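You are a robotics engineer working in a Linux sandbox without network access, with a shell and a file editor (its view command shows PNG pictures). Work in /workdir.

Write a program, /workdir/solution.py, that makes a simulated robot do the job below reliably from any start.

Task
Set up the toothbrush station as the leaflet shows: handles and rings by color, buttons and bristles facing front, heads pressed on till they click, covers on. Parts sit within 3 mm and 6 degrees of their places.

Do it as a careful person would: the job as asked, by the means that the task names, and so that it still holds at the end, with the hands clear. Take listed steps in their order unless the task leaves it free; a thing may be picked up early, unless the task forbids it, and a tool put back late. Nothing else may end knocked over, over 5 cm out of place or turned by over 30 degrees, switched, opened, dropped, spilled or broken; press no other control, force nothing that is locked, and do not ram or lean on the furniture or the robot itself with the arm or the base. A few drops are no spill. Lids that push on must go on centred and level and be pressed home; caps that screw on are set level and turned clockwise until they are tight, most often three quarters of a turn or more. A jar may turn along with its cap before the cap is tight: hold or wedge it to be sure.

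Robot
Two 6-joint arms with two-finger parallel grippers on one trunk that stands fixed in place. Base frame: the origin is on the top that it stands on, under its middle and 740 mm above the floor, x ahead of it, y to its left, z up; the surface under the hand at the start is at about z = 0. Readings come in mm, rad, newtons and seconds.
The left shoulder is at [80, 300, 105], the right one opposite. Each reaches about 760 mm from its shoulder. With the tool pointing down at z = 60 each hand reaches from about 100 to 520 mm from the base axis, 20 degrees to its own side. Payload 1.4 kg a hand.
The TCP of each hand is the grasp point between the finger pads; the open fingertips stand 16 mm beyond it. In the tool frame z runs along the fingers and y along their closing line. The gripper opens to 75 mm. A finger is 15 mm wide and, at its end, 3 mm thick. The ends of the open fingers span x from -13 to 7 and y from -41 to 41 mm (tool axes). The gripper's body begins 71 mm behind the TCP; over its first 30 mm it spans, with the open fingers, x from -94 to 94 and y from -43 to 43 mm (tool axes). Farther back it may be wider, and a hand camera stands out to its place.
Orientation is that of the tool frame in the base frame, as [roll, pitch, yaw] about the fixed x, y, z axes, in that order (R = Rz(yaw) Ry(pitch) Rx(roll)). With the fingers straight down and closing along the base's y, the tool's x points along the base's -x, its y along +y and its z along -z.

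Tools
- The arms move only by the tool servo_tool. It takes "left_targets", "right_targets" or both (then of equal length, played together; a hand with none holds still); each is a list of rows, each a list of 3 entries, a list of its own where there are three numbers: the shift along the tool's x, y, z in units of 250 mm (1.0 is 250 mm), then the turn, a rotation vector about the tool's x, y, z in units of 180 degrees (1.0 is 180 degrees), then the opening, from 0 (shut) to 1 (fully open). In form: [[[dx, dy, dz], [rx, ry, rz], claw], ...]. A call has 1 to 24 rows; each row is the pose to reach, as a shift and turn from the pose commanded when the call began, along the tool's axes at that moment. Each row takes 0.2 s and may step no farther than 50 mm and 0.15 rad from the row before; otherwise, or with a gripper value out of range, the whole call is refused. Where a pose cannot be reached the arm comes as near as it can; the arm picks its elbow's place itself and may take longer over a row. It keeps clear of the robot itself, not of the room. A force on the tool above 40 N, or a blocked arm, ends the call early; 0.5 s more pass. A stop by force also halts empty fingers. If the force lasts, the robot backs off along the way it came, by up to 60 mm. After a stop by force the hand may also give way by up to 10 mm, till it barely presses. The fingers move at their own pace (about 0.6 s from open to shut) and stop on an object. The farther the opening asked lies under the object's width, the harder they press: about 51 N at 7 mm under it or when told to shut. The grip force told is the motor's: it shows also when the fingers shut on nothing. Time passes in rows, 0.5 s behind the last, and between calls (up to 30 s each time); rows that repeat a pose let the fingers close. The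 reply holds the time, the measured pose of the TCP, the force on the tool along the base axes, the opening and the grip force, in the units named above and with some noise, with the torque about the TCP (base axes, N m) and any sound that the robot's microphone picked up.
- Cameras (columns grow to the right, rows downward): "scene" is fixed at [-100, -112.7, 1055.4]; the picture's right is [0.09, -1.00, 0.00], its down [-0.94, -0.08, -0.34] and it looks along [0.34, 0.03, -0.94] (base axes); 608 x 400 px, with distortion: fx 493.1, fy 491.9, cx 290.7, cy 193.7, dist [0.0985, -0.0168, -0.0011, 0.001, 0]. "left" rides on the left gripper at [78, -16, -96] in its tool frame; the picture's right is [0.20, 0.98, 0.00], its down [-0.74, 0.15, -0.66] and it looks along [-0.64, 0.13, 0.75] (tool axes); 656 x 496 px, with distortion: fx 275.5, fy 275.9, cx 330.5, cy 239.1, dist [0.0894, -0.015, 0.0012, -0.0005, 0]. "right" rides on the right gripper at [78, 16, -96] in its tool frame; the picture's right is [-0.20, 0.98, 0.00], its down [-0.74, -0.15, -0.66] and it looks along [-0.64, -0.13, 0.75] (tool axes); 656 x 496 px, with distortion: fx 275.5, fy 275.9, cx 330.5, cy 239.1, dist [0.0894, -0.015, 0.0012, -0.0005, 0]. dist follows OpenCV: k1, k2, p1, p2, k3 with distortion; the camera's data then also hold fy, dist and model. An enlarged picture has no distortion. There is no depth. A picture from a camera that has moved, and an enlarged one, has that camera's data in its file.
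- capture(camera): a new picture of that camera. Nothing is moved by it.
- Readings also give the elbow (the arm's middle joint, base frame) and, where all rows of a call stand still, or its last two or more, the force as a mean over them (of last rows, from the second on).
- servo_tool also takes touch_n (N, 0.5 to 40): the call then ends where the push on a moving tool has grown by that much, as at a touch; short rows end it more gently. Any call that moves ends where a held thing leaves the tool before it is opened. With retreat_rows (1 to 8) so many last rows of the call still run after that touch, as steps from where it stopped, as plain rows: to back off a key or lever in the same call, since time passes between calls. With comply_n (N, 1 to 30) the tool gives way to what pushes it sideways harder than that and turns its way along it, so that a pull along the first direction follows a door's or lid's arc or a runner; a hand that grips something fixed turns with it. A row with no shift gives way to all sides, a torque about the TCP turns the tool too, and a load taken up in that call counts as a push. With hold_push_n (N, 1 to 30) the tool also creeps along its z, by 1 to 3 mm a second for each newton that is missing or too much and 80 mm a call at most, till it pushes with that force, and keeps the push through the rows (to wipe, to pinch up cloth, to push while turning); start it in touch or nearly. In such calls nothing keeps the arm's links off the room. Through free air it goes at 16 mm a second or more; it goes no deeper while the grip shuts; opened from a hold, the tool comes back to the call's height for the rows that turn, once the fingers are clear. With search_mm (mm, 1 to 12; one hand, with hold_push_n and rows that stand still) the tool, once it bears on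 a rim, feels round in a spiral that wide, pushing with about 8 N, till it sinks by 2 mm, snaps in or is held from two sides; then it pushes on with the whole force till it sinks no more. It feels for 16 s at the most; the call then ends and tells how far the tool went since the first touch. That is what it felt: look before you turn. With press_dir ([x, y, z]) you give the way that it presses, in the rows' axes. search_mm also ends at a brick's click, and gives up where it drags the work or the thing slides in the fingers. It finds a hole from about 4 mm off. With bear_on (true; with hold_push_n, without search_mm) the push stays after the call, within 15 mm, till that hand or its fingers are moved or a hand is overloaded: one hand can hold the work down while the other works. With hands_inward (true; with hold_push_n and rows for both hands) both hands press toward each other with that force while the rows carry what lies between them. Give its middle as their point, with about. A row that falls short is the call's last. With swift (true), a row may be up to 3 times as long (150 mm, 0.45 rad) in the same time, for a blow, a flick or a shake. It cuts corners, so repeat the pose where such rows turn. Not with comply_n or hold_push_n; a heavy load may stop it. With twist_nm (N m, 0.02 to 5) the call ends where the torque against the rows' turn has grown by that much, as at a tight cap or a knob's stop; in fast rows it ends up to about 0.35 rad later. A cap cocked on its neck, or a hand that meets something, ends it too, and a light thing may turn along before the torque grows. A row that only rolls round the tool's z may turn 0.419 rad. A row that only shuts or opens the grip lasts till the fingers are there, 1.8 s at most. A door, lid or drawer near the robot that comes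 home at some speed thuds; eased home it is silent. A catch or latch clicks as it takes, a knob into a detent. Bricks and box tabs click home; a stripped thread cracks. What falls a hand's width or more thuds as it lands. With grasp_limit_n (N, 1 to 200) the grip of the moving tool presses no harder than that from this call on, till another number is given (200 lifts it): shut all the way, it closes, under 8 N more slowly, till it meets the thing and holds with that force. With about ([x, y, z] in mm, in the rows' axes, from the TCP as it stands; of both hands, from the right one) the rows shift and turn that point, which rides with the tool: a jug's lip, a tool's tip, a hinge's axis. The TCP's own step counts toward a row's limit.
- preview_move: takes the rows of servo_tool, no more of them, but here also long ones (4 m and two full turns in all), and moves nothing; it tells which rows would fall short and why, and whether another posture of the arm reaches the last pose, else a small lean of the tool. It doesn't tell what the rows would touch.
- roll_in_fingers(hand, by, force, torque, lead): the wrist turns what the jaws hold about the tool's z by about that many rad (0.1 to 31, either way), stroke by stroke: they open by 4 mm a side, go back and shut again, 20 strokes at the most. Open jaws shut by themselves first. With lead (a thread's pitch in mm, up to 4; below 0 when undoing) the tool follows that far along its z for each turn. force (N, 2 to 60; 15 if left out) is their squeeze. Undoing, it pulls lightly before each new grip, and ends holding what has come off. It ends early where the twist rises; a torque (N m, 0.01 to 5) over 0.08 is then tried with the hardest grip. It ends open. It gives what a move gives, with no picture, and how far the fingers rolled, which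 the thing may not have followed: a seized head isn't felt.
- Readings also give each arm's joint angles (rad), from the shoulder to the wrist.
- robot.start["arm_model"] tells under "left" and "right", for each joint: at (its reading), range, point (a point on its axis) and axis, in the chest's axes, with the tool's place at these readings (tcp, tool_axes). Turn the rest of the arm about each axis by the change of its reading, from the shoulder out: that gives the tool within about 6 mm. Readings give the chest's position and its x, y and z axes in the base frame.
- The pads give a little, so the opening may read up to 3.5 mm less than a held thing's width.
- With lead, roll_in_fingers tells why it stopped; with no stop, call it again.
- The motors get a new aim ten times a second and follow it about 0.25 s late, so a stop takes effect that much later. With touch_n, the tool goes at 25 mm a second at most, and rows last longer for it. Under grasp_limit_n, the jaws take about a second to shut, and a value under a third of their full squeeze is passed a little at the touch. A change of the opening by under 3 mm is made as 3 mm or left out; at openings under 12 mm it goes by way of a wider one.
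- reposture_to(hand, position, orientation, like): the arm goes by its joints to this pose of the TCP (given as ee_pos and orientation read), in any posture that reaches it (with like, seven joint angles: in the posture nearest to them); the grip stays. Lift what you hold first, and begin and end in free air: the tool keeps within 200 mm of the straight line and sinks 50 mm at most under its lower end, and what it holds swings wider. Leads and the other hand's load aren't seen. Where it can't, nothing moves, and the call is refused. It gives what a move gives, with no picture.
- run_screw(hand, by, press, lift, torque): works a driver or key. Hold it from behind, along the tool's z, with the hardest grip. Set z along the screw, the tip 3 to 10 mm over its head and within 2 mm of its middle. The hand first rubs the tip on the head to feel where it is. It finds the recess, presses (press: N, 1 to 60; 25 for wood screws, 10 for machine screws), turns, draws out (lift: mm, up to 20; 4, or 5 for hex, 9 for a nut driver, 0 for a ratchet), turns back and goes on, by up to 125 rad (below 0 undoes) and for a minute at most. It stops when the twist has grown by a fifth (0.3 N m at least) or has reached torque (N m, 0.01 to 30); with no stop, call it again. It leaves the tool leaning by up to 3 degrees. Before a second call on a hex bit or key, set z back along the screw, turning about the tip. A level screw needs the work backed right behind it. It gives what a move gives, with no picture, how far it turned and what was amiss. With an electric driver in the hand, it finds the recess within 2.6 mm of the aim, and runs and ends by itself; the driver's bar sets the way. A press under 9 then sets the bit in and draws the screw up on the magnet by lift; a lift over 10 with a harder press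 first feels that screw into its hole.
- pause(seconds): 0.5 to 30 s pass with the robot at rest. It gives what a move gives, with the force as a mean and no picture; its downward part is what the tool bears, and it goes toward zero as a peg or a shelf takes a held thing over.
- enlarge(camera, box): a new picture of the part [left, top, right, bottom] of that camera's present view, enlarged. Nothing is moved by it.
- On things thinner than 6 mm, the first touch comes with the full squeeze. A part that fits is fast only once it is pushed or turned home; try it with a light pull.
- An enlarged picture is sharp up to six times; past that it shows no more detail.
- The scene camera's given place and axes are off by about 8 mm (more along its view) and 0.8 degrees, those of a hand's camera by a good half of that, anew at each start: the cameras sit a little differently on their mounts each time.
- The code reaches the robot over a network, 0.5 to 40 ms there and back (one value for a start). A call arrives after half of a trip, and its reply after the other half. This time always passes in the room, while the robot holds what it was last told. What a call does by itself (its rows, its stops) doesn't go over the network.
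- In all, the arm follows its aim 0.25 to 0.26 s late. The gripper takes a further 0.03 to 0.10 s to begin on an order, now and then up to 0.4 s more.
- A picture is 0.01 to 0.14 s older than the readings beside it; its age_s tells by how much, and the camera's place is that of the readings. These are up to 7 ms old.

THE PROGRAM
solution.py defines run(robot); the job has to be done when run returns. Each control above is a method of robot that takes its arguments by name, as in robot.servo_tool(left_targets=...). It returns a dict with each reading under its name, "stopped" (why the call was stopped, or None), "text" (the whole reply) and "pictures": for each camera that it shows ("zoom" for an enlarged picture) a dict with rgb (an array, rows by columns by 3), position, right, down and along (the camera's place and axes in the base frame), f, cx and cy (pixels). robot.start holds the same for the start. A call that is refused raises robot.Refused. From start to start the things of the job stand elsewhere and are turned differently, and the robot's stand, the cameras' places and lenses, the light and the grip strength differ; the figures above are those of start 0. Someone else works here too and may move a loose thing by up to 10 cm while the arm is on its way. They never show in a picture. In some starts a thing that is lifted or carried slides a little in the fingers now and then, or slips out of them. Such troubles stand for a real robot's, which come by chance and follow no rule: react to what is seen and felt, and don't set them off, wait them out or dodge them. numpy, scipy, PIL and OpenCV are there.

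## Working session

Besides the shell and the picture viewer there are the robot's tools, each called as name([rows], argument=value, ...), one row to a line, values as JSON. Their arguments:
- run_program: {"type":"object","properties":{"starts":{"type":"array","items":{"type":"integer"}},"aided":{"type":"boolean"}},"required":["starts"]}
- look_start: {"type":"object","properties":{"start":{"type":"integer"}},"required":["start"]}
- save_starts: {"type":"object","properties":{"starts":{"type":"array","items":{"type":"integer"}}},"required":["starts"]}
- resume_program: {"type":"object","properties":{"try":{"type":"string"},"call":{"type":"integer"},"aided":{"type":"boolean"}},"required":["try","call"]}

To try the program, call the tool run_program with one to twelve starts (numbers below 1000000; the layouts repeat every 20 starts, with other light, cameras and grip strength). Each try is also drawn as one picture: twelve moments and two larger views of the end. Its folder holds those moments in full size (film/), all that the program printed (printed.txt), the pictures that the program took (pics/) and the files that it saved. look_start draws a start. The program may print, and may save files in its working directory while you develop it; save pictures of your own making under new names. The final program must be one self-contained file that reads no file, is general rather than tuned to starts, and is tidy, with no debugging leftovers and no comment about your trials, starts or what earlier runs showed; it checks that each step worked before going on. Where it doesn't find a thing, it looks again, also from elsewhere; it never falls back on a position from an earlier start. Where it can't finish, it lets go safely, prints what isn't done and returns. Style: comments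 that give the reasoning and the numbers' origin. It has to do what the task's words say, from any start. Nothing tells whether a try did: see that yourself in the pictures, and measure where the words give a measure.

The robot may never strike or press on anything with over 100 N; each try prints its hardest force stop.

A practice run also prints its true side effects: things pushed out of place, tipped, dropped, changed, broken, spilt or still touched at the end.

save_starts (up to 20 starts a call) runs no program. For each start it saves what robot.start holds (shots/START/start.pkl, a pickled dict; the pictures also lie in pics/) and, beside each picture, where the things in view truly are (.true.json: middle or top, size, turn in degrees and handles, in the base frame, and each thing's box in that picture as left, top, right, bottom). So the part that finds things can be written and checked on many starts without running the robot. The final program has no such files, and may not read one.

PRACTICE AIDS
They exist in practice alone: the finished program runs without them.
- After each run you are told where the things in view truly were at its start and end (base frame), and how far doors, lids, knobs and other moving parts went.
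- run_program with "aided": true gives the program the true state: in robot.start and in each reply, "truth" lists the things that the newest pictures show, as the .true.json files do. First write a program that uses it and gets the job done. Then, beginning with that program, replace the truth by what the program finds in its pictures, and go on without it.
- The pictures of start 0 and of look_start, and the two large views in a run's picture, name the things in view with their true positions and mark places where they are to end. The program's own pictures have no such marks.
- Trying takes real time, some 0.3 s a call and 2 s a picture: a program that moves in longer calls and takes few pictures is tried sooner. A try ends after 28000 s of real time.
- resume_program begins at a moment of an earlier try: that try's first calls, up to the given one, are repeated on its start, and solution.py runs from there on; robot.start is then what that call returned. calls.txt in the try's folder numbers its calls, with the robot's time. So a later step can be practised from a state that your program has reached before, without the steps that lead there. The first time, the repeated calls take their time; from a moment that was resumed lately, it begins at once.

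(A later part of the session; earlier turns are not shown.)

```bash
cd /workdir; cat src/a_geom.py src/b_vision.py
```

```text
import copy
import itertools

import cv2
import numpy as np
from scipy.optimize import least_squares
from scipy.spatial import ConvexHull
from scipy.spatial.transform import Rotation

# ----------------------------------------------------------------------------------------------
# Geometry. Poses are 4 x 4 matrices, lengths are mm, and angles with a name of their own
# (azimuth, tilt, yaw) are degrees.
# ----------------------------------------------------------------------------------------------
UP = np.array([0.0, 0.0, 1.0])


def rot(vector):
    """The rotation matrix of a rotation vector."""
    return cv2.Rodrigues(np.asarray(vector, float))[0]


def rotvec(matrix):
    return Rotation.from_matrix(matrix).as_rotvec()


def pose(point=(0, 0, 0), matrix=np.eye(3)):
    T = np.eye(4)
    T[:3, :3], T[:3, 3] = matrix, point
    return T


def upright(point, yaw=0.0):
    return pose(point, rot(UP * np.radians(yaw)))


def inverse(T):
    return pose(-T[:3, :3].T @ T[:3, 3], T[:3, :3].T)


def carry(T, points):
    return np.asarray(points, float) @ T[:3, :3].T + T[:3, 3]


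def shifted(T, by):
    return pose(T[:3, 3] + by, T[:3, :3])


def blend(A, B, share):
    turn = rotvec(A[:3, :3].T @ B[:3, :3])
    return pose(A[:3, 3] + share * (B[:3, 3] - A[:3, 3]), A[:3, :3] @ rot(share * turn))


def gap(A, B):
    """Distance (mm) and angle (rad) between two poses."""
    return np.linalg.norm(B[:3, 3] - A[:3, 3]), np.linalg.norm(rotvec(A[:3, :3].T @ B[:3, :3]))


def yaw_of(T):
    return np.degrees(np.arctan2(T[1, 0], T[0, 0]))


def lean_of(T):
    return np.degrees(np.arccos(np.clip(T[2, 2], -1, 1)))


def wrap(angle, period=360.0):
    return (angle + period / 2) % period - period / 2


def unit(v):
    return v / (np.linalg.norm(v, axis=-1, keepdims=True) + 1e-12)


def heading(azimuth):
    return np.array([np.cos(np.radians(azimuth)), np.sin(np.radians(azimuth)), 0.0])


def hand_pose(point, azimuth, tilt):
    """Fingers tilted from straight down toward azimuth, closing line level, camera behind."""
    return pose(point, rot(UP * np.radians(azimuth)) @ rot([0, -np.radians(tilt), 0]) @ np.diag([-1.0, 1, -1]))


def attitude_of(T):
    """The azimuth and tilt of a hand_pose."""
    azimuth = np.degrees(np.arctan2(-T[0, 1], T[1, 1]))
    return azimuth, np.degrees(np.arctan2(T[:3, 2] @ heading(azimuth), -T[2, 2]))


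class Chain:
    """An arm's six moving joints, from robot.start["arm_model"]."""
    MOVING = [0, 1, 3, 4, 5, 6]

    def __init__(self, model, chest):
        self.home = np.array(model["at"])[self.MOVING]
        self.limits = np.array(model["range"])[self.MOVING]
        self.points = np.array(model["point"])[self.MOVING] + chest
        self.axes = unit(np.array(model["axis"], float)[self.MOVING])
        self.tool = pose(np.array(model["tcp"]) + chest,
                         Rotation.from_matrix(np.array(model["tool_axes"]).T).as_matrix())
        self.base = self.points[0] * [1, 1, 0]

    def links(self, q):
        """The tool's pose, and a point and the axis of each joint."""
        R, t = np.eye(3), np.zeros(3)
        points, axes = np.empty((6, 3)), np.empty((6, 3))
        for j in range(6):
            points[j], axes[j] = R @ self.points[j] + t, R @ self.axes[j]
            turn = rot(axes[j] * (q[j] - self.home[j]))
            R, t = turn @ R, turn @ (t - points[j]) + points[j]
        return pose(t, R) @ self.tool, points, axes

    def forward(self, q):
        return self.links(q)[0]

    def guess(self, T):
        """Joint angles near those of T: the shoulder faces it and the wrist rolls to its azimuth."""
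        facing = np.arctan2(T[1, 3] - self.base[1], T[0, 3] - self.base[0])
        roll = np.radians(wrap(attitude_of(T)[0] - np.degrees(facing)))
        return self.home + [facing * self.axes[0, 2], 0, 0.3, -0.3, 0, roll * self.axes[5, 2]]

    def solve(self, T, q=None):
        """The joint angles for T and how far (rad) they stay inside their ranges, -1 if out of reach."""
        q = self.guess(T) if q is None else q.copy()
        for _ in range(25):
            now, points, axes = self.links(q)
            # 200 mm, about the hand's length, makes turns comparable with shifts.
            error = np.r_[T[:3, 3] - now[:3, 3], 200 * cv2.Rodrigues(T[:3, :3] @ now[:3, :3].T)[0].ravel()]
            if np.abs(error).max() < 0.02:
                return q, min((q - self.limits[:, 0]).min(), (self.limits[:, 1] - q).min())
            J = np.hstack([np.cross(axes, now[:3, 3] - points), 200 * axes]).T
            step = np.linalg.solve(J.T @ J + 10 * np.eye(6), J.T @ error)
            q += step * min(1.0, 0.5 / np.abs(step).max())
        return q, -1.0


class Trouble(Exception):
    """A step can't go on as planned."""


# ----------------------------------------------------------------------------------------------
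# Seeing. A thing is a set of convex pieces, and its pose is found by laying their outlines on
# the edges in pictures.
# ----------------------------------------------------------------------------------------------
# Hue (middle, half width; degrees) and the range of saturation of each paint.
# Thin printed lines blur into their white ground, so their ranges are wider.
PAINTS = {
    "blue": (220, 16, 0.48, 1.1), "pink": (348, 22, 0.18, 0.68), "green": (122, 36, 0.30, 1.1),
    "orange": (20, 12, 0.68, 1.1), "sky": (197, 22, 0.13, 0.62), "tuft": (200, 14, 0.42, 1.1),
    "teal": (177, 16, 0.42, 1.1), "purple": (275, 26, 0.33, 1.1), "yellow": (41, 10, 0.62, 1.1),
    "red": (359, 12, 0.60, 1.1), "white": (0, 999, -1.0, 0.36),
    "blue print": (222, 28, 0.17, 1.1), "pink print": (345, 28, 0.11, 1.1),
    "green print": (122, 48, 0.14, 1.1), "orange print": (22, 15, 0.36, 1.1),
}


def ramp(x, width):
    return np.clip(x / width + 0.5, 0, 1)


def likeness(rgb, paint, fade=1.0):
    """How well colours (0 to 1, last axis r, g, b) match a paint, which may have faded, from 0 to 1."""
    if paint == "black":
        return ramp(0.25 - rgb.max(-1), 0.2)
    hsv = cv2.cvtColor(rgb.reshape(-1, 1, 3), cv2.COLOR_RGB2HSV).reshape(rgb.shape)
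    hue, width, low, high = PAINTS[paint]
    return (ramp(width - np.abs(wrap(hsv[..., 0] - hue)), 8) * ramp(hsv[..., 1] - low * fade, 0.1)
            * ramp(high - hsv[..., 1], 0.1) * ramp(hsv[..., 2] - 0.06, 0.06))


class Piece:
    """A convex solid, or a flat patch seen from the side of its normal.

    The paint lies inside the outline, or outside it for a hole. Without paint it only hides."""

    def __init__(self, corners, paint=None, normal=None, hole=False):
        self.corners, self.paint, self.normal, self.hole = np.asarray(corners, float), paint, normal, hole
        self.planes = None
        if normal is None:
            self.planes = np.unique(ConvexHull(self.corners).equations.round(4), axis=0)
        self.middle = (self.corners.min(0) + self.corners.max(0)) / 2
        self.radius = np.linalg.norm(self.corners - self.middle, axis=1).max()
        self.width = np.median(np.ptp(self.corners, axis=0))

    def hides(self, eye, points):
        """Which lines of sight from the eye to the points pass through the solid."""
        start = self.planes[:, :3] @ eye + self.planes[:, 3]
        slope = (points - eye) @ self.planes[:, :3].T
        cut = -start / np.where(np.abs(slope) < 1e-9, 1e-9, slope)
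        enters = np.where(slope < 0, cut, 0).max(1)
        return enters < np.where(slope < 0, 1, cut).min(1, initial=1) - 0.002


def circle(radius, height, at=(0, 0), count=48):
    angle = np.linspace(0, 2 * np.pi, count, endpoint=False)
    return np.c_[at[0] + radius * np.cos(angle), at[1] + radius * np.sin(angle), np.full(count, height)]


def lathe(*profile, at=(0, 0), count=48):
    """The corners of a round body with the given (height, diameter) pairs."""
    return np.vstack([circle(diameter / 2, height, at, count) for height, diameter in profile])


def slab(size, heights, radius=0.0, at=(0, 0)):
    """The corners of a box with rounded upright edges."""
    rim = circle(radius + 1e-3, 0, count=16) @ rot(UP * 1e-3).T
    rim[:, :2] += np.sign(rim[:, :2]) * (np.array(size) / 2 - radius) + at
    return np.vstack([rim + UP * height for height in heights])


class Thing:
    def __init__(self, pieces, where):
        self.pieces, self.pose = pieces, where


class Picture:
    def __init__(self, shot, camera, hand=(), white=1.0):
        """camera is the camera's true pose, hand lists the things that ride in front of it, and
        white is the colour in which it shows white."""
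        self.pose, self.hand = camera, list(hand)
        self.levels = [np.asarray(shot["rgb"], np.float32) / np.float32(255 * white)]
        self.size = np.array(self.levels[0].shape[1::-1])
        self.focal = np.array([shot["f"], shot.get("fy", shot["f"])])
        self.middle, self.lens = np.array([shot["cx"], shot["cy"]]), shot.get("dist")
        self.maps = {}

    @property
    def eye(self):
        return self.pose[:3, 3]

    def pixels(self, local):
        """Projects points given in the camera's frame."""
        x, y = np.moveaxis(local[..., :2] / np.maximum(local[..., 2:], 1.0), -1, 0)
        if self.lens is not None:
            k1, k2, p1, p2 = self.lens[:4]
            r2 = np.minimum(x * x + y * y, 3.0)  # past the picture's corners the polynomial folds back
            gain = 1 + k1 * r2 + k2 * r2 * r2
            x, y = (x * gain + 2 * p1 * x * y + p2 * (r2 + 2 * x * x),
                    y * gain + p1 * (r2 + 2 * y * y) + 2 * p2 * x * y)
        return np.stack([x, y], -1) * self.focal + self.middle

    def project(self, points):
        return self.pixels(carry(inverse(self.pose), points))

    def shows(self, pixels, margin=2):
        return ((pixels > margin) & (pixels < self.size - 1 - margin)).all(-1)

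    def sample(self, pixels, stride=1.0):
        """Colours at the pixels, smoothed to suit samples that lie stride pixels apart."""
        level = int(np.clip(np.log2(max(stride, 1.0)) + 0.3, 0, 4))
        while len(self.levels) <= level:
            self.levels.append(cv2.pyrDown(self.levels[-1]))
        flat = (pixels / 2 ** level).astype(np.float32).reshape(len(pixels), -1, 2)
        colours = cv2.remap(self.levels[level], flat, None, cv2.INTER_LINEAR, borderMode=cv2.BORDER_REPLICATE)
        return colours.reshape(pixels.shape[:-1] + (3,))

    def painted(self, pixels, paint):
        """The likeness to a paint at the pixels; NaN outside the picture."""
        if paint not in self.maps:
            self.maps[paint] = likeness(cv2.GaussianBlur(self.levels[0], (0, 0), 0.8), paint)
        u = np.clip(np.rint(pixels), 0, self.size - 1).astype(int)
        return np.where(self.shows(pixels, 0), self.maps[paint][u[..., 1], u[..., 0]], np.nan)

    def spots(self, paint, diameter, heights, around, reach, hole=0.0):
        """Where an upright round thing of that paint and size may stand, as (score, place), best first.

        The paint has to fill the thing's outline and to be missing just outside it."""
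        radius, pitch = diameter / 2, max(2.0, diameter / 14)
        steps = np.arange(-reach, reach + pitch, pitch)
        grid = np.stack(np.meshgrid(around[0] + steps, around[1] + steps, [0.0]), -1)[:, :, 0]
        away = unit((grid - self.eye) * [1, 1, 0])[..., None, :]
        levels = np.linspace(heights[0], heights[1], 7)[1:-1]
        inside = [[side * 0.6 * radius, 0, z] for side in (-1, 0, 1) for z in levels]
        outside = [[side * (radius + 3), 0, z] for side in (-1, 1) for z in levels]
        outside += [[0, -radius - 4, heights[0]], [0, radius + 4, heights[1]]] * 2
        if hole:
            inside = circle((diameter + hole) / 4, heights[1], count=12)
            outside += [[0, 0, heights[1]]] * (4 if heights[0] == heights[1] else 0)
        means = []
        for probe in map(np.array, (inside, outside)):
            points = grid[..., None, :] + probe[:, :1] * np.cross(away, UP) + probe[:, 1:2] * away + probe[:, 2:] * UP
            values = self.painted(self.project(points), paint)
            means.append(np.nansum(values, -1) / np.maximum(np.isfinite(values).sum(-1), 0.7 * len(probe)))
        score = cv2.GaussianBlur(means[0] * (1 - means[1]) ** 2, (0, 0), 0.8)
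        width = int(diameter / pitch) | 1
        peaks = np.argwhere((score == cv2.dilate(score, np.ones((width, width)))) & (score > 0.2))
        found = []
        for i, j in sorted(peaks, key=lambda peak: -score[tuple(peak)]):
            if all(np.linalg.norm(grid[i, j] - place) > radius for _, place in found):
                found.append((score[i, j], grid[i, j]))
        return found

    def hidden(self, points, things, but=None):
        covered = np.zeros(len(points), bool)
        for thing in list(things) + self.hand:
            back = inverse(thing.pose)
            eye, local = carry(back, self.eye), carry(back, points)
            solids = [piece for piece in thing.pieces if piece.planes is not None and (thing, piece) != but]
            if solids and len(points):
                middles = np.array([piece.middle for piece in solids]) - eye
                misses = (middles ** 2).sum(1) - (unit(local - eye) @ middles.T).max(0) ** 2
                for piece, miss in zip(solids, misses):
                    if miss < piece.radius ** 2:
                        covered |= piece.hides(eye, local)
        return covered

    def outline(self, thing, piece, others=()):
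        """Visible points on a piece's outline (base frame), and its outward normals in the picture."""
        to_camera = inverse(self.pose) @ thing.pose
        local = carry(to_camera, piece.corners)
        averted = piece.normal is not None and (to_camera[:3, :3] @ piece.normal) @ unit(local[0]) > -0.12
        if averted or local[:, 2].min() < 10:
            return np.zeros((0, 3)), np.zeros((0, 2))
        ring = local[cv2.convexHull((1000 * local[:, :2] / local[:, 2:]).astype(np.float32),
                                    returnPoints=False)[:, 0]]
        ring = np.vstack([ring, ring[:1]])
        # Samples are spread by the length that the outline has across the line of sight.
        run = np.r_[0, np.cumsum(np.linalg.norm(np.diff(unit(ring), axis=0), axis=1))]
        count = int(np.clip(run[-1] * self.focal[0] / 3, 16, 600))
        spots = (np.arange(count) + 0.5) / count * run[-1]
        here, ahead = (np.stack([np.interp(spots + extra, run, ring[:, i]) for i in range(3)], 1)
                       for extra in (0, 1e-4))
        pixels = self.pixels(here)
        along = unit(self.pixels(ahead) - pixels)
        points = carry(self.pose, here)
        keep = self.shows(pixels, 3)
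        keep &= np.arange(count) % (keep.sum() // 130 + 1) == 0
        keep[keep] = ~self.hidden(points[keep], [thing] + [t for t in others if t is not thing], (thing, piece))
        return points[keep], np.c_[along[:, 1], -along[:, 0]][keep] * (-1 if piece.hole else 1)

    def edges(self, points, normals, paint, reach):
        """Searches reach mm to both sides of the points for the edge of the paint.

        Returns the edges' pixels and a weight from 0 (none found) to 1."""
        pixels = self.project(points)
        scale = self.focal[0] / np.median(carry(inverse(self.pose), points)[:, 2])
        stride = max(0.6, reach * scale / 12)
        steps = np.arange(-17, 18) * stride
        line = pixels[:, None] + steps[:, None] * normals[:, None]
        side = max(stride, 1.2) * np.c_[normals[:, 1], -normals[:, 0]][:, None]
        colours = sum(self.sample(line + k * side, stride) for k in (-1, 0, 1)) / 3
        # Square roots keep a step in the shade as telling as one in the light.
        roots = np.sqrt(colours)
        change = roots[:, 2:] - roots[:, :-2]
        tint = change - change.mean(-1, keepdims=True)
        contrast = np.linalg.norm(change + 1.5 * tint, axis=-1)[:, 3:-3]
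        match = likeness(colours, paint)
        inner, outer = np.maximum(match[:, :-8], match[:, 1:-7]), match[:, 8:]
        # A glossy rim is pale and a shaded one has no colour left: paint 2 mm farther in, or darkness, counts too.
        deep = likeness(self.sample(line[:, 4:-4] - 2 * scale * normals[:, None], stride), paint, 0.3)
        dark = ramp(0.1 - colours[:, 1:-7].max(-1), 0.06)
        inner = np.maximum(inner, np.maximum(0.7 * deep, 0.4 * dark))
        score = contrast * inner * (1 - (0.3 if paint in ("white", "black") else 0.7) * outer)
        score *= self.shows(line[:, 4:-4], 1) * np.exp(-0.5 * (steps[4:-4] / max(reach * scale, 2.0)) ** 2)
        peak = (contrast[:, 1:-1] >= contrast[:, :-2]) & (contrast[:, 1:-1] > contrast[:, 2:])
        best = (score[:, 1:-1] * peak).argmax(1)
        rows = np.arange(len(points))
        a, b, c = (contrast[rows, best + i] for i in range(3))
        offset = steps[5:-5][best] + stride * np.clip(0.5 * (c - a) / (2 * b - a - c + 1e-9), -0.5, 0.5)
        weight = np.clip((score[:, 1:-1] * peak)[rows, best] / (0.02 * min(stride, 1.5)) - 0.7, 0, 1)
        return pixels + offset[:, None] * normals, weight

    def support(self, thing, others=(), paints=None):
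        """The share of the thing's visible outline that lies on a fitting edge, and its sample count."""
        found = []
        for piece in thing.pieces:
            if piece.paint and (paints is None or piece.paint in paints):
                points, normals = self.outline(thing, piece, others)
                if len(points):
                    pixels, weight = self.edges(points, normals, piece.paint, 1.0)
                    allowed = 1.0 + 0.3 * self.focal[0] / np.linalg.norm(points - self.eye, axis=1)
                    found += list(weight * (np.linalg.norm(pixels - self.project(points), axis=1) < allowed))
        return (float(np.mean(found)) if len(found) >= 10 else 0.0), len(found)


class Freedom:
    """Lets things or pictures move together in a fit, about a pivot, with these standard
    deviations along (mm) and round (degrees) the base axes."""

    def __init__(self, members, shift, turn, pivot=None):
        self.members = members if isinstance(members, list) else [members]
        self.spread = np.r_[np.ones(3) * shift, np.ones(3) * np.radians(turn)]
        self.pivot = np.array(self.members[0].pose[:3, 3] if pivot is None else pivot)
        self.moved = np.zeros(6)

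    def move(self, step):
        motion = pose(self.pivot + step[:3], rot(step[3:])) @ pose(-self.pivot)
        for member in self.members:
            member.pose = motion @ member.pose
        self.pivot = self.pivot + step[:3]
        self.moved += step


def fit(sights, freedoms, reaches=(5, 3, 1.5, 0.8), others=()):
    """Moves the freedoms till the things of the (picture, thing) pairs lie on their edges.

    Each round searches a shorter reach (mm). Returns each freedom's remaining standard deviations."""
    things = list({id(t): t for t in [thing for _, thing in sights] + list(others)}.values())
    spread = np.concatenate([freedom.spread for freedom in freedoms])
    size = len(spread)
    information = np.diag(spread ** -2)
    for reach in reaches:
        rows, misses, weights, swells = [], [], [], []
        for picture, thing in sights:
            for piece in thing.pieces:
                # A search that is wider than a piece would mistake it for its neighbours.
                usable = piece.paint and piece.width > 1.5 * reach
                points, normals = picture.outline(thing, piece, things) if usable else ((), ())
                if not len(points):
                    continue
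                found, weight = picture.edges(points, normals, piece.paint, reach)
                pixels = picture.project(points)
                slope = np.stack([((picture.project(points + 0.01 * axis) - pixels) * normals).sum(1) / 0.01
                                  for axis in np.eye(3)], 1)
                scale = np.linalg.norm(slope, axis=1)
                slope /= scale[:, None]
                row = np.zeros((len(points), size))
                for i, freedom in enumerate(freedoms):
                    sign = sum((m is thing) - (m is picture) for m in freedom.members)
                    row[:, 6 * i:6 * i + 6] = sign * np.c_[slope, np.cross(points - freedom.pivot, slope)]
                rows.append(row)
                misses.append(((found - pixels) * normals).sum(1) / scale)
                # Neighbouring samples err alike, so each counts as if it were a pixel and 0.25 mm off.
                weights.append(weight / (0.25 + 1.0 / scale) ** 2)
                swells.append(np.full(len(points), len(swells)))
        if not rows:
            continue
        # Blur and facets make each outline a little fatter or thinner: one more unknown per piece.
        A = np.hstack([np.vstack(rows), np.eye(len(swells))[np.concatenate(swells)]])
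        miss, weight = np.concatenate(misses), np.concatenate(weights)
        prior = np.r_[spread, np.full(len(swells), 0.06)] ** -2
        moved = np.r_[np.concatenate([freedom.moved for freedom in freedoms]), np.zeros(len(swells))]
        step = np.zeros(len(prior))
        for tolerance in reach * np.array([0.8, 0.5, 0.3, 0.2, 0.2]):
            trust = weight / (1 + ((miss - A @ step) / tolerance) ** 2) ** 2
            information = A.T @ (A * trust[:, None]) + np.diag(prior)
            step = np.linalg.solve(information, A.T @ (trust * miss) - prior * moved)
        for i, freedom in enumerate(freedoms):
            freedom.move(step[6 * i:6 * i + 6])
    return np.sqrt(np.diag(np.linalg.inv(information))[:size]).reshape(-1, 6) * np.repeat([1, 180 / np.pi], 3)
```

```bash
cd /workdir; cat src/c_shapes.py src/d_arm.py
```

```text
# ----------------------------------------------------------------------------------------------
# The things, as measured in enlarged pictures. Each has its origin under its middle, z up, and
# its front toward -y.
# ----------------------------------------------------------------------------------------------
COLOURS = ["blue", "pink", "green", "orange"]  # the leaflet's order, left to right from the front
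BAR_TOP = 36.0
SOCKETS = {colour: np.array([(i - 1.5) * 64, 38.0, BAR_TOP]) for i, colour in enumerate(COLOURS)}
FRONT = np.array([0.0, -1.0, 0.0])
STATION = [Piece(circle(radius, BAR_TOP, SOCKETS[colour]), colour + " print", UP, hole)
           for colour in COLOURS for radius, hole in ((19.9, False), (14.5, True))]
STATION += [Piece(slab((260, 56), (0, BAR_TOP - 0.5), at=(0, 38))), Piece(slab((270, 140), (0, 14)))]


def front_disc(diameter, height, out):
    return circle(diameter / 2, out, (0, height), 24)[:, [0, 2, 1]] * [1, -1, 1]


def handle_pieces(colour, sunk=0.0):
    """The body (from the height at which it leaves a socket), button, neck and shaft."""
    foot = [(sunk, 25.9)] if sunk else [(0, 23), (1.7, 25.9)]
    return [Piece(lathe(*foot, (103, 25.9), (112.7, 21.3)), colour),
            Piece(np.vstack([front_disc(10.4, 83, out) for out in (12.2, 13.8)]), "white"),
            Piece(lathe((112.7, 9.1), (121.8, 9.1), count=24), "white"),
            Piece(lathe((121.8, 5.7), (138.3, 5.7), (140, 2), count=24), "white")]


RINGS = {colour: [Piece(lathe((0, 21.5), (8, 21.5), (9, 19.5)), colour),
                  Piece(circle(5, 9), colour, UP, hole=True)] for colour in COLOURS}
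# The brush head: socket, stem, plate, and 6 rows of 3 tufts, blue and white in turn.
HEAD = [Piece(lathe((0, 14.1), (18.3, 14.1), (31.2, 7.2), count=24), "white"),
        Piece(lathe((31.2, 7.2), (43.8, 6.2), count=24), "white"),
        Piece(np.vstack([slab((11.4, 4.4), (45.2, 64.9), 1.4, (0, 0.5)), slab((8.5, 1.5), (43.8, 66.3), 0.1, (0, 0.5))]),
              "white")]
HEAD += [Piece(lathe((1.7, 3.06), (10.8, 3.06), at=(62.9 - 3.25 * row, 3.22 * column), count=6)[:, [1, 2, 0]] * [1, -1, 1],
               "tuft" if (row + column) % 2 else None) for row in range(6) for column in (-1, 0, 1)]
COVER = [Piece(slab((20, 23), (0, 30), 3), "sky")]


def finger_section(z, far, thick, side):
    return [[x, side * y, z] for x in (far, 7.0) for y in (0.0, thick)]


# A finger in the tool's frame, shut: a slim tip whose outline is traced, and the wedge behind it.
FINGERS = {side: [Piece(finger_section(16, -5, 2.6, side) + finger_section(-10, -24, 7.0, side), "black"),
                  Piece(finger_section(-10, -24, 7.0, side) + finger_section(-66, -88, 28, side))]
           for side in (-1, 1)}


def fingers_at(tool, opening):
    return [Thing(FINGERS[side], tool @ pose([0, side * opening / 2, 0])) for side in (-1, 1)]


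# The rest of the hand: the fingers' rail, the motor, and the camera on its stalk.
PALM = [Piece(slab((112, 104), (-112, -68), at=(-44, 0))), Piece(lathe((-200, 76), (-112, 76), at=(-44, 0), count=12)),
        Piece(slab((70, 50), (-135, -105), at=(40, 0)))]
CAMERAS = {side: Piece(slab((36, 36), (-18, 18)) @ rot([0, 0.7, 0]) + [94, y, -106])
           for side, y in (("left", -19), ("right", 19))}
FINGERTIP = np.array([7.0, 0.0, 16.0])  # the corner that is lowest when the hand leans forward
ROW_MIDDLE = np.array([0.0, 38.0, BAR_TOP])

# The brush tray, with its origin in the middle of the row of handles.
TRAY_FLOOR = 4.0
COLLARS = [np.array([x, 0.0, TRAY_FLOOR]) for x in (-90, -30, 30, 90)]
TRAY = [Piece(lathe((0, 35), (24, 35), at=collar, count=12)) for collar in COLLARS]
TRAY += [Piece(slab(size, (0, 16), at=at)) for size, at in (((250, 5), (0, 35)), ((250, 5), (0, -211)),
                                                            ((5, 250), (-123, -88)), ((5, 250), (123, -88)))]


def zone(xs, ys, height, lean=0.0):
    """A block to keep out of, whose near face may lean away by lean mm for each mm of height."""
    return Thing([Piece([[x + lean * z, y, z] for x in xs for y in ys for z in (0, height)])], np.eye(4))


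# ----------------------------------------------------------------------------------------------
# Moving an arm and looking with its camera
# ----------------------------------------------------------------------------------------------
def camera_pose(shot):
    axes = np.array([shot["right"], shot["down"], shot["along"]]).T
    return pose(shot["position"], Rotation.from_matrix(axes).as_matrix())


class Arm:
    """One arm, driven by poses of where its tool truly is.

    Three things part a command from the true pose. Friction: a joint stops once its command leads
    it by less than a dead band, so each joint is commanded that much ahead. Play: a link that
    gravity doesn't load trails its motor. Encoder offsets: they are measured with the hand's
    camera and added to the readings.
    """
    # Dead bands (rad) backward and forward: command minus reading at the end of slow ramps.
    DEAD_BAND = np.array([[-11, -27, -19, -24, -20, -17], [11, 20, 17, 19, 21, 15]]) / 1000
    # A joint breaks loose in steps of 2 to 8 mrad, so it is left alone within half of one.
    LEAST_STEP = np.array([1.3, 1.8, 2.0, 3.0, 3.5, 5.0]) / 1000
    # Half the play (rad), seen by the camera when a motor turns back.
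    PLAY = np.array([3.3, 0, 0, 0, 1.5, 0]) / 1000
    # N m per rad: torque over lead, measured by pressing the fingers on the station.
    STIFFNESS = np.array([80.0, 80, 80, 10, 10, 10])
    # While the arm stands still, its pictures can be moved into the other arm's frame by this pose.
    correction = None
    lead = np.zeros(6)  # the part of the joints' commands that exerts a force

    def __init__(self, robot, side):
        self.robot, self.side = robot, side
        self.chain = Chain(robot.start["arm_model"][side], np.array(robot.start["chest position"]))
        self.band = self.DEAD_BAND.copy()
        self.offsets = np.zeros(6)
        self.claw = 1.0
        self.white = np.ones(3)
        self.q = self.chain.home
        self.read(robot.start)
        self.command = self.reading
        self.lens = Picture(robot.start["pictures"][side], None)
        self.given_mount = inverse(self.chain.forward(self.motors)) @ camera_pose(robot.start["pictures"][side])
        self.mount = self.finger_mount = self.given_mount

    def read(self, reply):
        self.reply = reply
        self.reading = pose(reply[self.side + "_ee_pos"],
                            Rotation.from_euler("xyz", reply[self.side + "_orientation"]).as_matrix())
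        # The joints read in steps of 1.5 mrad; the tool's position, good to 0.1 mm, refines them.
        q = np.array(reply[self.side + "_joint angles"])[Chain.MOVING]
        T, points, axes = self.chain.links(q)
        J = np.cross(axes, T[:3, 3] - points).T
        self.turned_to(q + J.T @ np.linalg.solve(J @ J.T + 200 ** 2 * np.eye(3), self.reading[:3, 3] - T[:3, 3]))
        self.opening = reply[self.side + "_opening"]
        self.force = np.array(reply[self.side + "_wrist_force"])

    def turned_to(self, motors):
        self.motors, self.q = motors, np.clip(self.q, motors - self.PLAY, motors + self.PLAY)

    @property
    def tool(self):
        return self.chain.forward(self.q + self.offsets)

    def joints_for(self, T, near=None):
        """The motor angles that truly put the tool at T, and their margin to the joints' ends."""
        q, margin = self.chain.solve(T, None if near is None else near + self.offsets)
        q = q - self.offsets
        if margin > -1:
            margin = min((q - self.chain.limits[:, 0]).min(), (self.chain.limits[:, 1] - q).min())
        return q, margin

    def send(self, commands, **options):
        """Plays commanded poses as the rows of one call."""
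        back = inverse(self.command)
        rows = [[list((back @ T)[:3, 3] / 250), list(rotvec((back @ T)[:3, :3]) / np.pi), self.claw]
                for T in commands]
        reply = self.robot.servo_tool(**{self.side + "_targets": rows}, **options)
        self.read(reply)
        self.correction = None
        # After a stop the robot takes the measured pose as its command.
        self.command = self.reading if reply["stopped"] else commands[-1]
        if "out of reach" in reply["text"]:
            # A row that falls short leaves the command at some pose on the way: set it anew.
            self.command = self.reading
            self.read(self.robot.reposture_to(hand=self.side, position=reply[self.side + "_ee_pos"],
                                              orientation=reply[self.side + "_orientation"],
                                              like=reply[self.side + "_joint angles"]))
            return "out of reach"
        return reply["stopped"]

    def drive(self, aims, hold=1, **options):
        """Commands a list of joint angles as they are. Returns why it stopped, or None."""
        commands, self.lead = [], np.zeros(6)
        for aim in aims:
            goal = self.chain.forward(np.clip(aim, self.chain.limits[:, 0] + 0.004, self.chain.limits[:, 1] - 0.004))
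            before = commands[-1] if commands else self.command
            distance, angle = gap(before, goal)
            parts = int(max(distance / 48, angle / 0.145)) + 1
            commands += [blend(before, goal, (i + 1) / parts) for i in range(parts)]
        commands += commands[-1:] * hold
        for i in range(0, len(commands), 24):
            stopped = self.send(commands[i:i + 24], **options)
            if stopped:
                return stopped
        return None

    @property
    def aim(self):
        return self.chain.solve(self.command, self.q)[0]

    def follow(self, path, force=None, point=FINGERTIP, **options):
        """Runs through a list of joint angles, each joint commanded ahead by its dead band.

        By the end, a point of the tool exerts the force (N, base axes). Without one the arm is in
        free air, and the dead bands, which change with posture and load, are learnt on the way."""
        aim, last, way, run, aims = self.aim - self.lead, self.q, np.zeros(6), np.zeros(6), []
        lead = np.zeros(6) if force is None else self.lead_for(path[-1], force, point)
        for q, pushing in zip(path, np.linspace(self.lead, lead, len(path) + 1)[1:]):
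            moving = (np.abs(q - last) > self.LEAST_STEP) | ((q - last) * way > 0)
            run = np.where(moving, np.where((q - last) * way > 0, run, 0) + q - last, run)
            way = np.sign(run)
            aim = np.where(moving, q + np.where(way > 0, self.band[1], self.band[0]), aim)
            last = np.where(moving, q, last)
            aims.append(aim + pushing)
        stopped = self.drive(aims, **options)
        if not stopped:
            self.lead = lead
            self.q = np.where(np.abs(run) > 0.015, self.motors - way * self.PLAY, self.q)
        if force is None and not stopped:
            for side, used in enumerate((way < 0, way > 0)):
                learnt = self.band[side] + 0.6 * np.clip(last - self.q, -0.012, 0.012)
                learnt = np.clip(learnt, self.DEAD_BAND[side] - 0.025, self.DEAD_BAND[side] + 0.025)
                self.band[side] = np.where(used, learnt, self.band[side])
        return stopped

    def lead_for(self, q, force, point):
        """How far the joints' commands have to lead for a point of the tool to exert a force."""
        tool, points, axes = self.chain.links(q + self.offsets)
        return np.cross(axes, carry(tool, point) - points) @ force / 1000 / self.STIFFNESS

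    def move(self, *goals, step=35.0, opening=None, **options):
        """Straight lines through the goals, step mm a row. Returns why it stopped, or None."""
        if opening is not None:
            self.claw = float(np.clip(opening / 75, 0, 1))
        path, before, q = [], self.tool, self.q
        for goal in goals:
            distance, angle = gap(before, goal)
            rows = int(max(distance / step, angle / min(0.12, step / 150))) + 1
            for i in range(rows):
                q, margin = self.joints_for(blend(before, goal, (i + 1) / rows), q)
                if margin < -0.05:
                    raise Trouble("the %s arm can't reach %s" % (self.side, goal[:3, 3].round()))
                path.append(q)
            before = goal
        return self.follow(path, **options)

    def run_through(self, waypoints, pace=0.11):
        """Straight lines in joint space, pace rad a row and slower at the end."""
        path = []
        for a, b in zip(waypoints, waypoints[1:]):
            path += list(np.linspace(a, b, int(np.abs(b - a).max() / pace) + 2)[1:])
        before = path[-2] if len(path) > 1 else waypoints[0]
        return self.follow(path[:-1] + [before + share * (path[-1] - before) for share in (0.6, 0.9, 1.0)])

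    def settle(self, goal, within=0.6, tries=6, point=(0, 0, 0)):
        """Repeats a move till the readings put a point (tool frame) within so many mm of its goal."""
        for _ in range(tries):
            if np.linalg.norm((carry(goal, point) - carry(self.tool, point)) * [1, 1, 0.5]) < within:
                break
            self.move(goal, step=6)

    def grip(self, opening, **options):
        """Moves only the fingers."""
        self.claw = float(np.clip(opening / 75, 0, 1))
        self.send([self.command] * 2, **options)

    def look(self, around=None):
        """A picture from the hand's camera, enlarged to just show the points if there are any."""
        correction = np.eye(4) if self.correction is None else self.correction
        if around is None:
            shot = self.robot.capture(camera=self.side)["pictures"][self.side]
        else:
            size = self.lens.size
            pixels = np.clip(self.lens.pixels(carry(inverse(correction @ self.tool @ self.mount), around)), 0, size)
            low, high = pixels.min(0), pixels.max(0)
            half = size / 2 * np.clip(((high - low) / size).max(), 1 / 6, 1)
            middle = np.clip((low + high) / 2, half, size - half)
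            box = [int(v) for v in np.r_[middle - half, middle + half]]
            shot = self.robot.enlarge(camera=self.side, box=box)["pictures"]["zoom"]
        # The arm creeps a little at rest, and the picture brings the newest reading with it.
        self.turned_to(self.chain.solve(camera_pose(shot) @ inverse(self.given_mount), self.q)[0])
        tool = correction @ self.tool
        return Picture(shot, tool @ self.mount, fingers_at(tool, self.opening), self.white)
```

```bash
cd /workdir; cat src/e_space.py src/f_calibrate.py src/g_bench.py
```

```text
# ----------------------------------------------------------------------------------------------
# Keeping clear
# ----------------------------------------------------------------------------------------------
def skin(pieces, spacing=13.0):
    """Points spread over the surfaces of convex pieces."""
    points = []
    for piece in pieces:
        if piece.planes is not None:
            for a, b, c in piece.corners[ConvexHull(piece.corners).simplices]:
                n = int(max(np.linalg.norm(edge) for edge in (b - a, c - a, c - b)) / spacing) + 1
                points += [a + (i * (b - a) + j * (c - a)) / n for i in range(n + 1) for j in range(n + 1 - i)]
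    # One point to a cell, the outermost.
    points = np.array(points)
    points = points[np.argsort(-np.linalg.norm(points - points.mean(0), axis=1))]
    return points[np.unique(np.floor(points / spacing), axis=0, return_index=True)[1]]


FINGER_SKIN = {side: np.vstack([skin(FINGERS[side][:1], 6), skin(FINGERS[side][1:])]) for side in (-1, 1)}
PALM_SKIN = {side: np.vstack([skin(PALM, 18), skin([CAMERAS[side]])]) for side in CAMERAS}


def beam(a, b, radius):
    """A piece that wraps a link from a to b."""
    ball = radius * np.vstack([np.eye(3), -np.eye(3), 0.58 * (2 * slab((1, 1), (-0.5, 0.5))[::4])]) * 1.1
    return Piece(np.vstack([a + ball, b + ball]))


class Space:
    """Measures how far an arm, with what it holds, stays from a set of things."""
    ENOUGH = 25.0  # mm: more than this isn't told apart

    def __init__(self, arm, things, held=None):
        """held is a thing whose pose is given in the tool's frame."""
        self.arm = arm
        self.solids = [(inverse(thing.pose), piece) for thing in things for piece in thing.pieces
                       if piece.planes is not None]
        self.middles = np.array([carry(inverse(back), piece.middle) for back, piece in self.solids])
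        self.radii = np.array([piece.radius for _, piece in self.solids])
        self.load = np.zeros((0, 3)) if held is None else carry(held.pose, skin(held.pieces, 9))

    def gap_to(self, points, radius=0.0):
        least = self.ENOUGH
        near = np.linalg.norm(points[:, None] - self.middles, axis=2) < self.radii + self.ENOUGH + radius
        for i in np.flatnonzero(near.any(0)):
            back, piece = self.solids[i]
            depth = carry(back, points[near[:, i]]) @ piece.planes[:, :3].T + piece.planes[:, 3]
            least = min(least, depth.max(1).min() - radius)
        return least

    def clearance(self, q, opening):
        """The least gap (mm) at these motor angles."""
        tool, joints, _ = self.arm.chain.links(q + self.arm.offsets)
        local = np.vstack([FINGER_SKIN[side] + [0, side * opening / 2, 0] for side in (-1, 1)]
                          + [PALM_SKIN[self.arm.side]])
        points = carry(tool, np.vstack([local, self.load]))
        links = np.vstack([np.linspace(joints[2], joints[3], 6), joints[4:]])
        camera = carry(tool, CAMERAS[self.arm.side].middle)
        return min(self.gap_to(points), self.gap_to(links, 42), self.own_gap(tool) + 4, camera[2] - 29, points[:, 2].min() + 12)

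    def own_gap(self, tool):
        """How far the hand stays from where the robot stops it to spare its own shoulder and foot plate.

        The limits are fitted to what preview_move tells, and widened by the 8 mm that commands lead."""
        camera, palm = carry(tool, [CAMERAS[self.arm.side].middle, [-36, 0, -39]]) - self.arm.chain.base
        return min(np.linalg.norm(camera - np.clip(camera, 0, [0, 0, 95])) - 83,
                   np.linalg.norm(palm - np.clip(palm, 0, [0, 0, 110])) - 140,
                   np.linalg.norm(camera - np.clip(camera, [-25, -100, 0], [45, 100, 35])) - 41)

    def along(self, waypoints, opening, floor=-np.inf):
        """The least gap on straight lines in joint space; gives up once it is under floor."""
        least = self.ENOUGH
        for a, b in zip(waypoints, waypoints[1:]):
            for q in np.linspace(a, b, int(np.abs(b - a).max() / 0.035) + 2):
                least = min(least, self.clearance(q, opening))
                if least < floor:
                    return least
        return least

    def comfortable(self, T):
        """Motor angles for T, and a mark from 0 (at a limit) to 1; negative if it is out of reach."""
        q, margin = self.arm.joints_for(T)
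        # Commands lead by 0.03 rad, and with the elbow under 0.6 rad from straight the arm jitters.
        return q, min(1.0, (margin - 0.05) / 0.15, (q[2] - 0.6) / 0.3)

    def ways_out(self, q):
        """Motor angles with the hand higher than at q, leaning or drawn in where it has to be."""
        T = self.arm.chain.forward(q + self.arm.offsets)
        azimuth, tilt = attitude_of(T)
        inward = unit((self.arm.chain.base - T[:3, 3]) * [1, 1, 0])
        ways = []
        for lift in (45, 100, 160, 220):
            for pull, lean in ((0, 0), (0, 12), (40, 0), (40, 12), (80, 12), (80, 25), (130, 25)):
                point = T[:3, 3] + lift * UP + pull * inward
                q, mark = self.comfortable(hand_pose(point, azimuth, min(tilt + lean, 50)))
                if mark > 0 and point[2] < 340:
                    ways.append(q)
                    break
        return ways

    def route(self, goal, opening):
        """Waypoints from where the arm stands to the motor angles goal: the shortest of a few ways
        over the top that keeps 15 mm clear, or else the clearest."""
        start = self.arm.q
        wanted = min(15.0, self.clearance(start, opening) - 1, self.clearance(goal, opening) - 1)
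        outs, ins = self.ways_out(start), self.ways_out(goal)
        routes = [[start] + outs[:i] + ins[:j][::-1] + [goal]
                  for i in range(len(outs) + 1) for j in range(len(ins) + 1)]
        routes.sort(key=lambda way: np.abs(np.diff(way, axis=0)[:, :4]).sum())
        best, most = None, min(3.0, wanted - 3)
        for way in routes:
            least = self.along(way, opening, most)
            if least > most:
                best, most = way, least
                if least >= wanted:
                    break
        if best is None:
            raise Trouble("the %s arm finds no clear way" % self.arm.side)
        return best


# ----------------------------------------------------------------------------------------------
# Calibration. The station's four printed rings are the target.
# ----------------------------------------------------------------------------------------------
def find_station(picture):
    """The station's pose, from at least three of its rings in one picture, or None."""
    spots = {colour: picture.spots(colour + " print", 40, (BAR_TOP, BAR_TOP), (260, -110), 270, 29)[:3]
             for colour in COLOURS}
    guesses = []
    for i, j in itertools.combinations(range(4), 2):
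        for (_, a), (_, b) in itertools.product(spots[COLOURS[i]], spots[COLOURS[j]]):
            pitch = (b - a) / (j - i)
            score = sum(max([s for s, place in spots[colour] if np.linalg.norm(place - a - (k - i) * pitch) < 9],
                            default=0) for k, colour in enumerate(COLOURS))
            if 50 < np.linalg.norm(pitch) < 80:
                guesses.append((score + 0.01 * (j - i), a + (1.5 - i) * pitch + BAR_TOP * UP, pitch))
    for _, middle, pitch in sorted(guesses, key=lambda guess: -guess[0])[:3]:
        # A wrong pitch tells that the camera is higher or lower than it was thought to be.
        middle = picture.eye + (middle - picture.eye) * 64 / np.linalg.norm(pitch)
        station = Thing(STATION, upright(middle, np.degrees(np.arctan2(pitch[1], pitch[0]))) @ pose(-ROW_MIDDLE))
        fit([(picture, station)], [Freedom(station, 15, 4, middle)], (7, 5, 3, 2, 1, 1))
        if sum(picture.support(station, paints=[colour + " print"])[0] > 0.7 for colour in COLOURS) >= 3:
            return station.pose
    return None


def cast_of(picture, station):
    """The colour, scaled to 1, of the station's white top, or None where too little of it shows."""
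    x, y = np.meshgrid([-122, -64, 0, 64, 122], np.linspace(18, 58, 9))
    points = carry(station, np.c_[x.ravel(), y.ravel(), np.full(x.size, BAR_TOP)])
    pixels = picture.project(points)
    colours = picture.sample(pixels)
    usable = picture.shows(pixels) & ~picture.hidden(points, []) & (colours.max(1) < 0.98) & (colours.min(1) > 0.25)
    return np.median(colours[usable] / colours[usable, 1:2], axis=0) if usable.sum() >= 6 else None


def fit_mount(arm, pictures):
    """Finds where the camera sits on the hand from the open fingers in its pictures."""
    fingers = fingers_at(np.eye(4), 75.0)
    views = [copy.copy(picture) for picture in pictures]
    for view in views:
        view.pose, view.hand = arm.given_mount, []
    fit([(view, finger) for view in views for finger in fingers], [Freedom(views, 8, 0.2)], (12, 8, 4, 2, 1, 1))
    if max(min(view.support(finger)[0] for finger in fingers) for view in views) < 0.7:
        raise Trouble("the %s camera doesn't show its fingers" % arm.side)
    arm.mount = arm.finger_mount = views[0].pose


def fit_offsets(arms, sightings):
    """Finds the encoder offsets that make all sightings of the station agree.

    A sighting is (arm, motor angles, the station's pose seen from the camera, the number of the
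    place at which the station stood). Returns the station's pose at the last place."""
    places = sorted({place for *_, place in sightings})
    first = {place: arm.chain.forward(q + arm.offsets) @ arm.mount @ seen for arm, q, seen, place in sightings}
    # Offsets are 1 to 3 degrees. The fingers fix the camera but for a small turn about their tips.
    spread = np.r_[np.radians([2.5] * 6 + [0.6] * 3), [0.5] * 3]

    def unpack(x):
        for arm, part in zip(arms, x[:24].reshape(2, 12) * spread):
            arm.offsets = part[:6]
            arm.mount = pose(FINGERTIP + part[9:], rot(part[6:9])) @ pose(-FINGERTIP) @ arm.finger_mount
        return {place: upright([first[place][0, 3] + dx, first[place][1, 3] + dy, 0], yaw_of(first[place]) + turn)
                for place, (dx, dy, turn) in zip(places, x[24:].reshape(-1, 3))}

    def misfit(x):
        stations, misses = unpack(x), [x[:24]]
        for arm, q, seen, place in sightings:
            T = arm.chain.forward(q + arm.offsets) @ arm.mount @ seen
            # Play in the gears leaves about 1.5 mm and 0.5 degrees unexplained.
            misses += [(carry(T, ROW_MIDDLE) - carry(stations[place], ROW_MIDDLE)) / 1.5,
                       np.degrees(cv2.Rodrigues(T[:3, :3] @ stations[place][:3, :3].T)[0].ravel()) / 0.5]
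        return np.concatenate(misses)

    result = least_squares(misfit, np.zeros(24 + 3 * len(places)), loss="soft_l1", f_scale=2.0, max_nfev=30)
    return unpack(result.x)[places[-1]], result.fun[24:].reshape(-1, 6)


# ----------------------------------------------------------------------------------------------
# The bench: both arms, what is known of the things, and the moves that all steps share
# ----------------------------------------------------------------------------------------------
class Bench:
    def __init__(self, robot):
        self.left, self.right = self.arms = [Arm(robot, side) for side in ("left", "right")]
        self.held = {}  # arm -> the name of what it holds and its pose in the tool's frame
        self.sightings, self.station_moves = [], 0
        # Zones stand in for things until they have been found, and for the leaflet's easel.
        self.things = {
            "trunk": Thing([Piece(lathe((0, 100), (45, 100), count=12)), Piece(lathe((0, 50), (900, 50), count=12))],
                           np.eye(4)),
            "leaflet": zone((400, 600), (-750, -140), 300, 0.58),
            "leaflet's end": zone((445, 600), (-140, -100), 300, 0.58),
            "brush zone": zone((330, 430), (-20, 420), 146),
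            "sundries zone": zone((190, 370), (-660, -290), 92),
            "station zone": zone((120, 440), (-350, 400), 72),
        }
        for arm in self.arms:
            self.things[arm.side + " base"] = Thing([Piece(lathe((0, 100), (140, 100), count=12))], pose(arm.chain.base))

    def other(self, arm):
        return self.right if arm is self.left else self.left

    def space(self, arm, ignoring=(), extra=(), alone=False):
        """The arm's surroundings, the other arm among them unless that is yet to make way."""
        other = self.other(arm)
        tool, joints, _ = other.chain.links(other.q + other.offsets)
        things, load = list(extra), None
        if not alone:
            things += fingers_at(tool, other.opening) + [Thing(PALM + [CAMERAS[other.side]], tool)]
            things.append(Thing([beam(joints[i], joints[i + 1], 42) for i in range(1, 5)], np.eye(4)))
        if arm in self.held:
            name, grip = self.held[arm]
            ignoring, load = [name, *ignoring], Thing(self.things[name].pieces, grip)
        ignoring = [arm.side + " base", *ignoring]
        return Space(arm, things + [thing for name, thing in self.things.items() if name not in ignoring], load)

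    def travel(self, arm, goal, opening=None):
        """Takes the hand to a pose on a clear way."""
        space = self.space(arm)
        q, mark = space.comfortable(goal)
        if mark < -1:
            raise Trouble("the %s arm can't reach %s" % (arm.side, goal[:3, 3].round()))
        route = space.route(q, arm.opening if opening is None else max(arm.opening, opening))
        if opening is not None:
            arm.claw = opening / 75
        stopped = arm.run_through(route)
        if stopped:
            raise Trouble("the %s arm was stopped on its way: %s" % (arm.side, stopped))

    def best(self, space, options, opening, least=4.0):
        """Of (cost, poses, ...) options, the one whose poses are the easiest to reach and the clearest."""
        winner, top = None, -np.inf
        for option in sorted(options, key=lambda option: option[0]):
            if 2 - option[0] <= top:
                break
            comfort, clear = 1.0, 18.0
            for T in option[1]:
                q, mark = space.comfortable(T)
                comfort = min(comfort, mark)
                clear = min(clear, space.clearance(q, opening)) if mark > 0 else 0
                if clear < least or comfort + clear / 18 - option[0] <= top:
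                    break
            else:
                winner, top = option, comfort + clear / 18 - option[0]
        return winner

    def radial(self, arm, point):
        offset = point - arm.chain.base
        return np.degrees(np.arctan2(offset[1], offset[0]))

    def view(self, arm, point, distance, azimuth=None, tilt=20):
        """Points the open hand at a point from about that distance and attitude; False if it can't."""
        azimuth = self.radial(arm, point) if azimuth is None else azimuth
        options = [(abs(turn) / 50 + abs(lean) / 25 + abs(more) / 60,
                    [hand_pose(point, azimuth + turn, tilt + lean) @ pose([10, 0, -distance - more])])
                   for turn in (0, -15, 15, -35, 35) for lean in (0, 8, -8, 16, -16, 25) for more in (0, -25, 30, 70)]
        choice = self.best(self.space(arm), options, 75, least=12)
        if choice:
            self.travel(arm, choice[1][0], 75)
        return choice is not None

    # ------------------------------------------------------------------------------------------
    @property
    def station(self):
        return self.things["station"]

    def sight_station(self, arm, picture):
        """Looks for the station in a picture and adds it to the calibration. True if it was there."""
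        where = find_station(picture)
        if where is None:
            return False
        if "station" in self.things:
            # Before it is calibrated an arm may misplace the station by 25 mm, later by a third of that.
            tolerance = 10 if sum(seen[0] is arm for seen in self.sightings) >= 4 else 25
            ends = [SOCKETS["blue"], SOCKETS["orange"]]
            if np.linalg.norm((carry(where, ends) - carry(self.station.pose, ends))[:, :2], axis=1).max() > tolerance:
                self.station_moves += 1
        self.sightings.append((arm, arm.q, inverse(picture.pose) @ where, self.station_moves))
        self.things["station"] = Thing(STATION, fit_offsets(self.arms, self.sightings)[0])
        return True

    def calibrate(self, arm, attitudes):
        """Views the station with these (distance, azimuth from the shoulder's, tilt) in turn."""
        seen = 0
        for distance, turn, tilt in attitudes:
            middle = carry(self.station.pose, ROW_MIDDLE)
            if self.view(arm, middle, distance, self.radial(arm, middle) + turn, tilt):
                seen += self.sight_station(arm, arm.look())
        return seen

    def wake(self, arm, places):
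        """Raises the hand, finds its camera's mount and colour cast, and looks for the station."""
        start = arm.tool
        inward = unit((arm.chain.base - start[:3, 3]) * [1, 1, 0])
        # The left fingers start beside the handles, so up comes first; the right ones, near the leaflet.
        arm.move(hand_pose(start[:3, 3] + 75 * UP + (30 if arm is self.right else 0) * inward, 0, 18), step=20)
        pictures = [Picture(arm.robot.start["pictures"][arm.side], None)]
        for place in places:
            if self.view(arm, np.array([*place, BAR_TOP]), 170, tilt=15):
                pictures.append(arm.look())
                fit_mount(arm, pictures)
                pictures[-1].pose = arm.tool @ arm.mount
                where = find_station(pictures[-1])
                if where is not None:
                    cast = cast_of(pictures[-1], where)
                    arm.white = arm.white if cast is None else cast
                    return self.sight_station(arm, pictures[-1])
        return False

    def locate_station(self, arm):
        """Finds the station anew, starting where it was last seen."""
        middle = carry(self.station.pose, ROW_MIDDLE)
        for shift, turn in (((0, 0), 0), ((0, 0), 30), ((0, -80), -25), ((70, 30), 0), ((-70, 30), 0)):
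            point = middle + [*shift, 0]
            if self.view(arm, point, 150, self.radial(arm, point) + turn) and self.sight_station(arm, arm.look()):
                return
        raise Trouble("the station can't be found")
```

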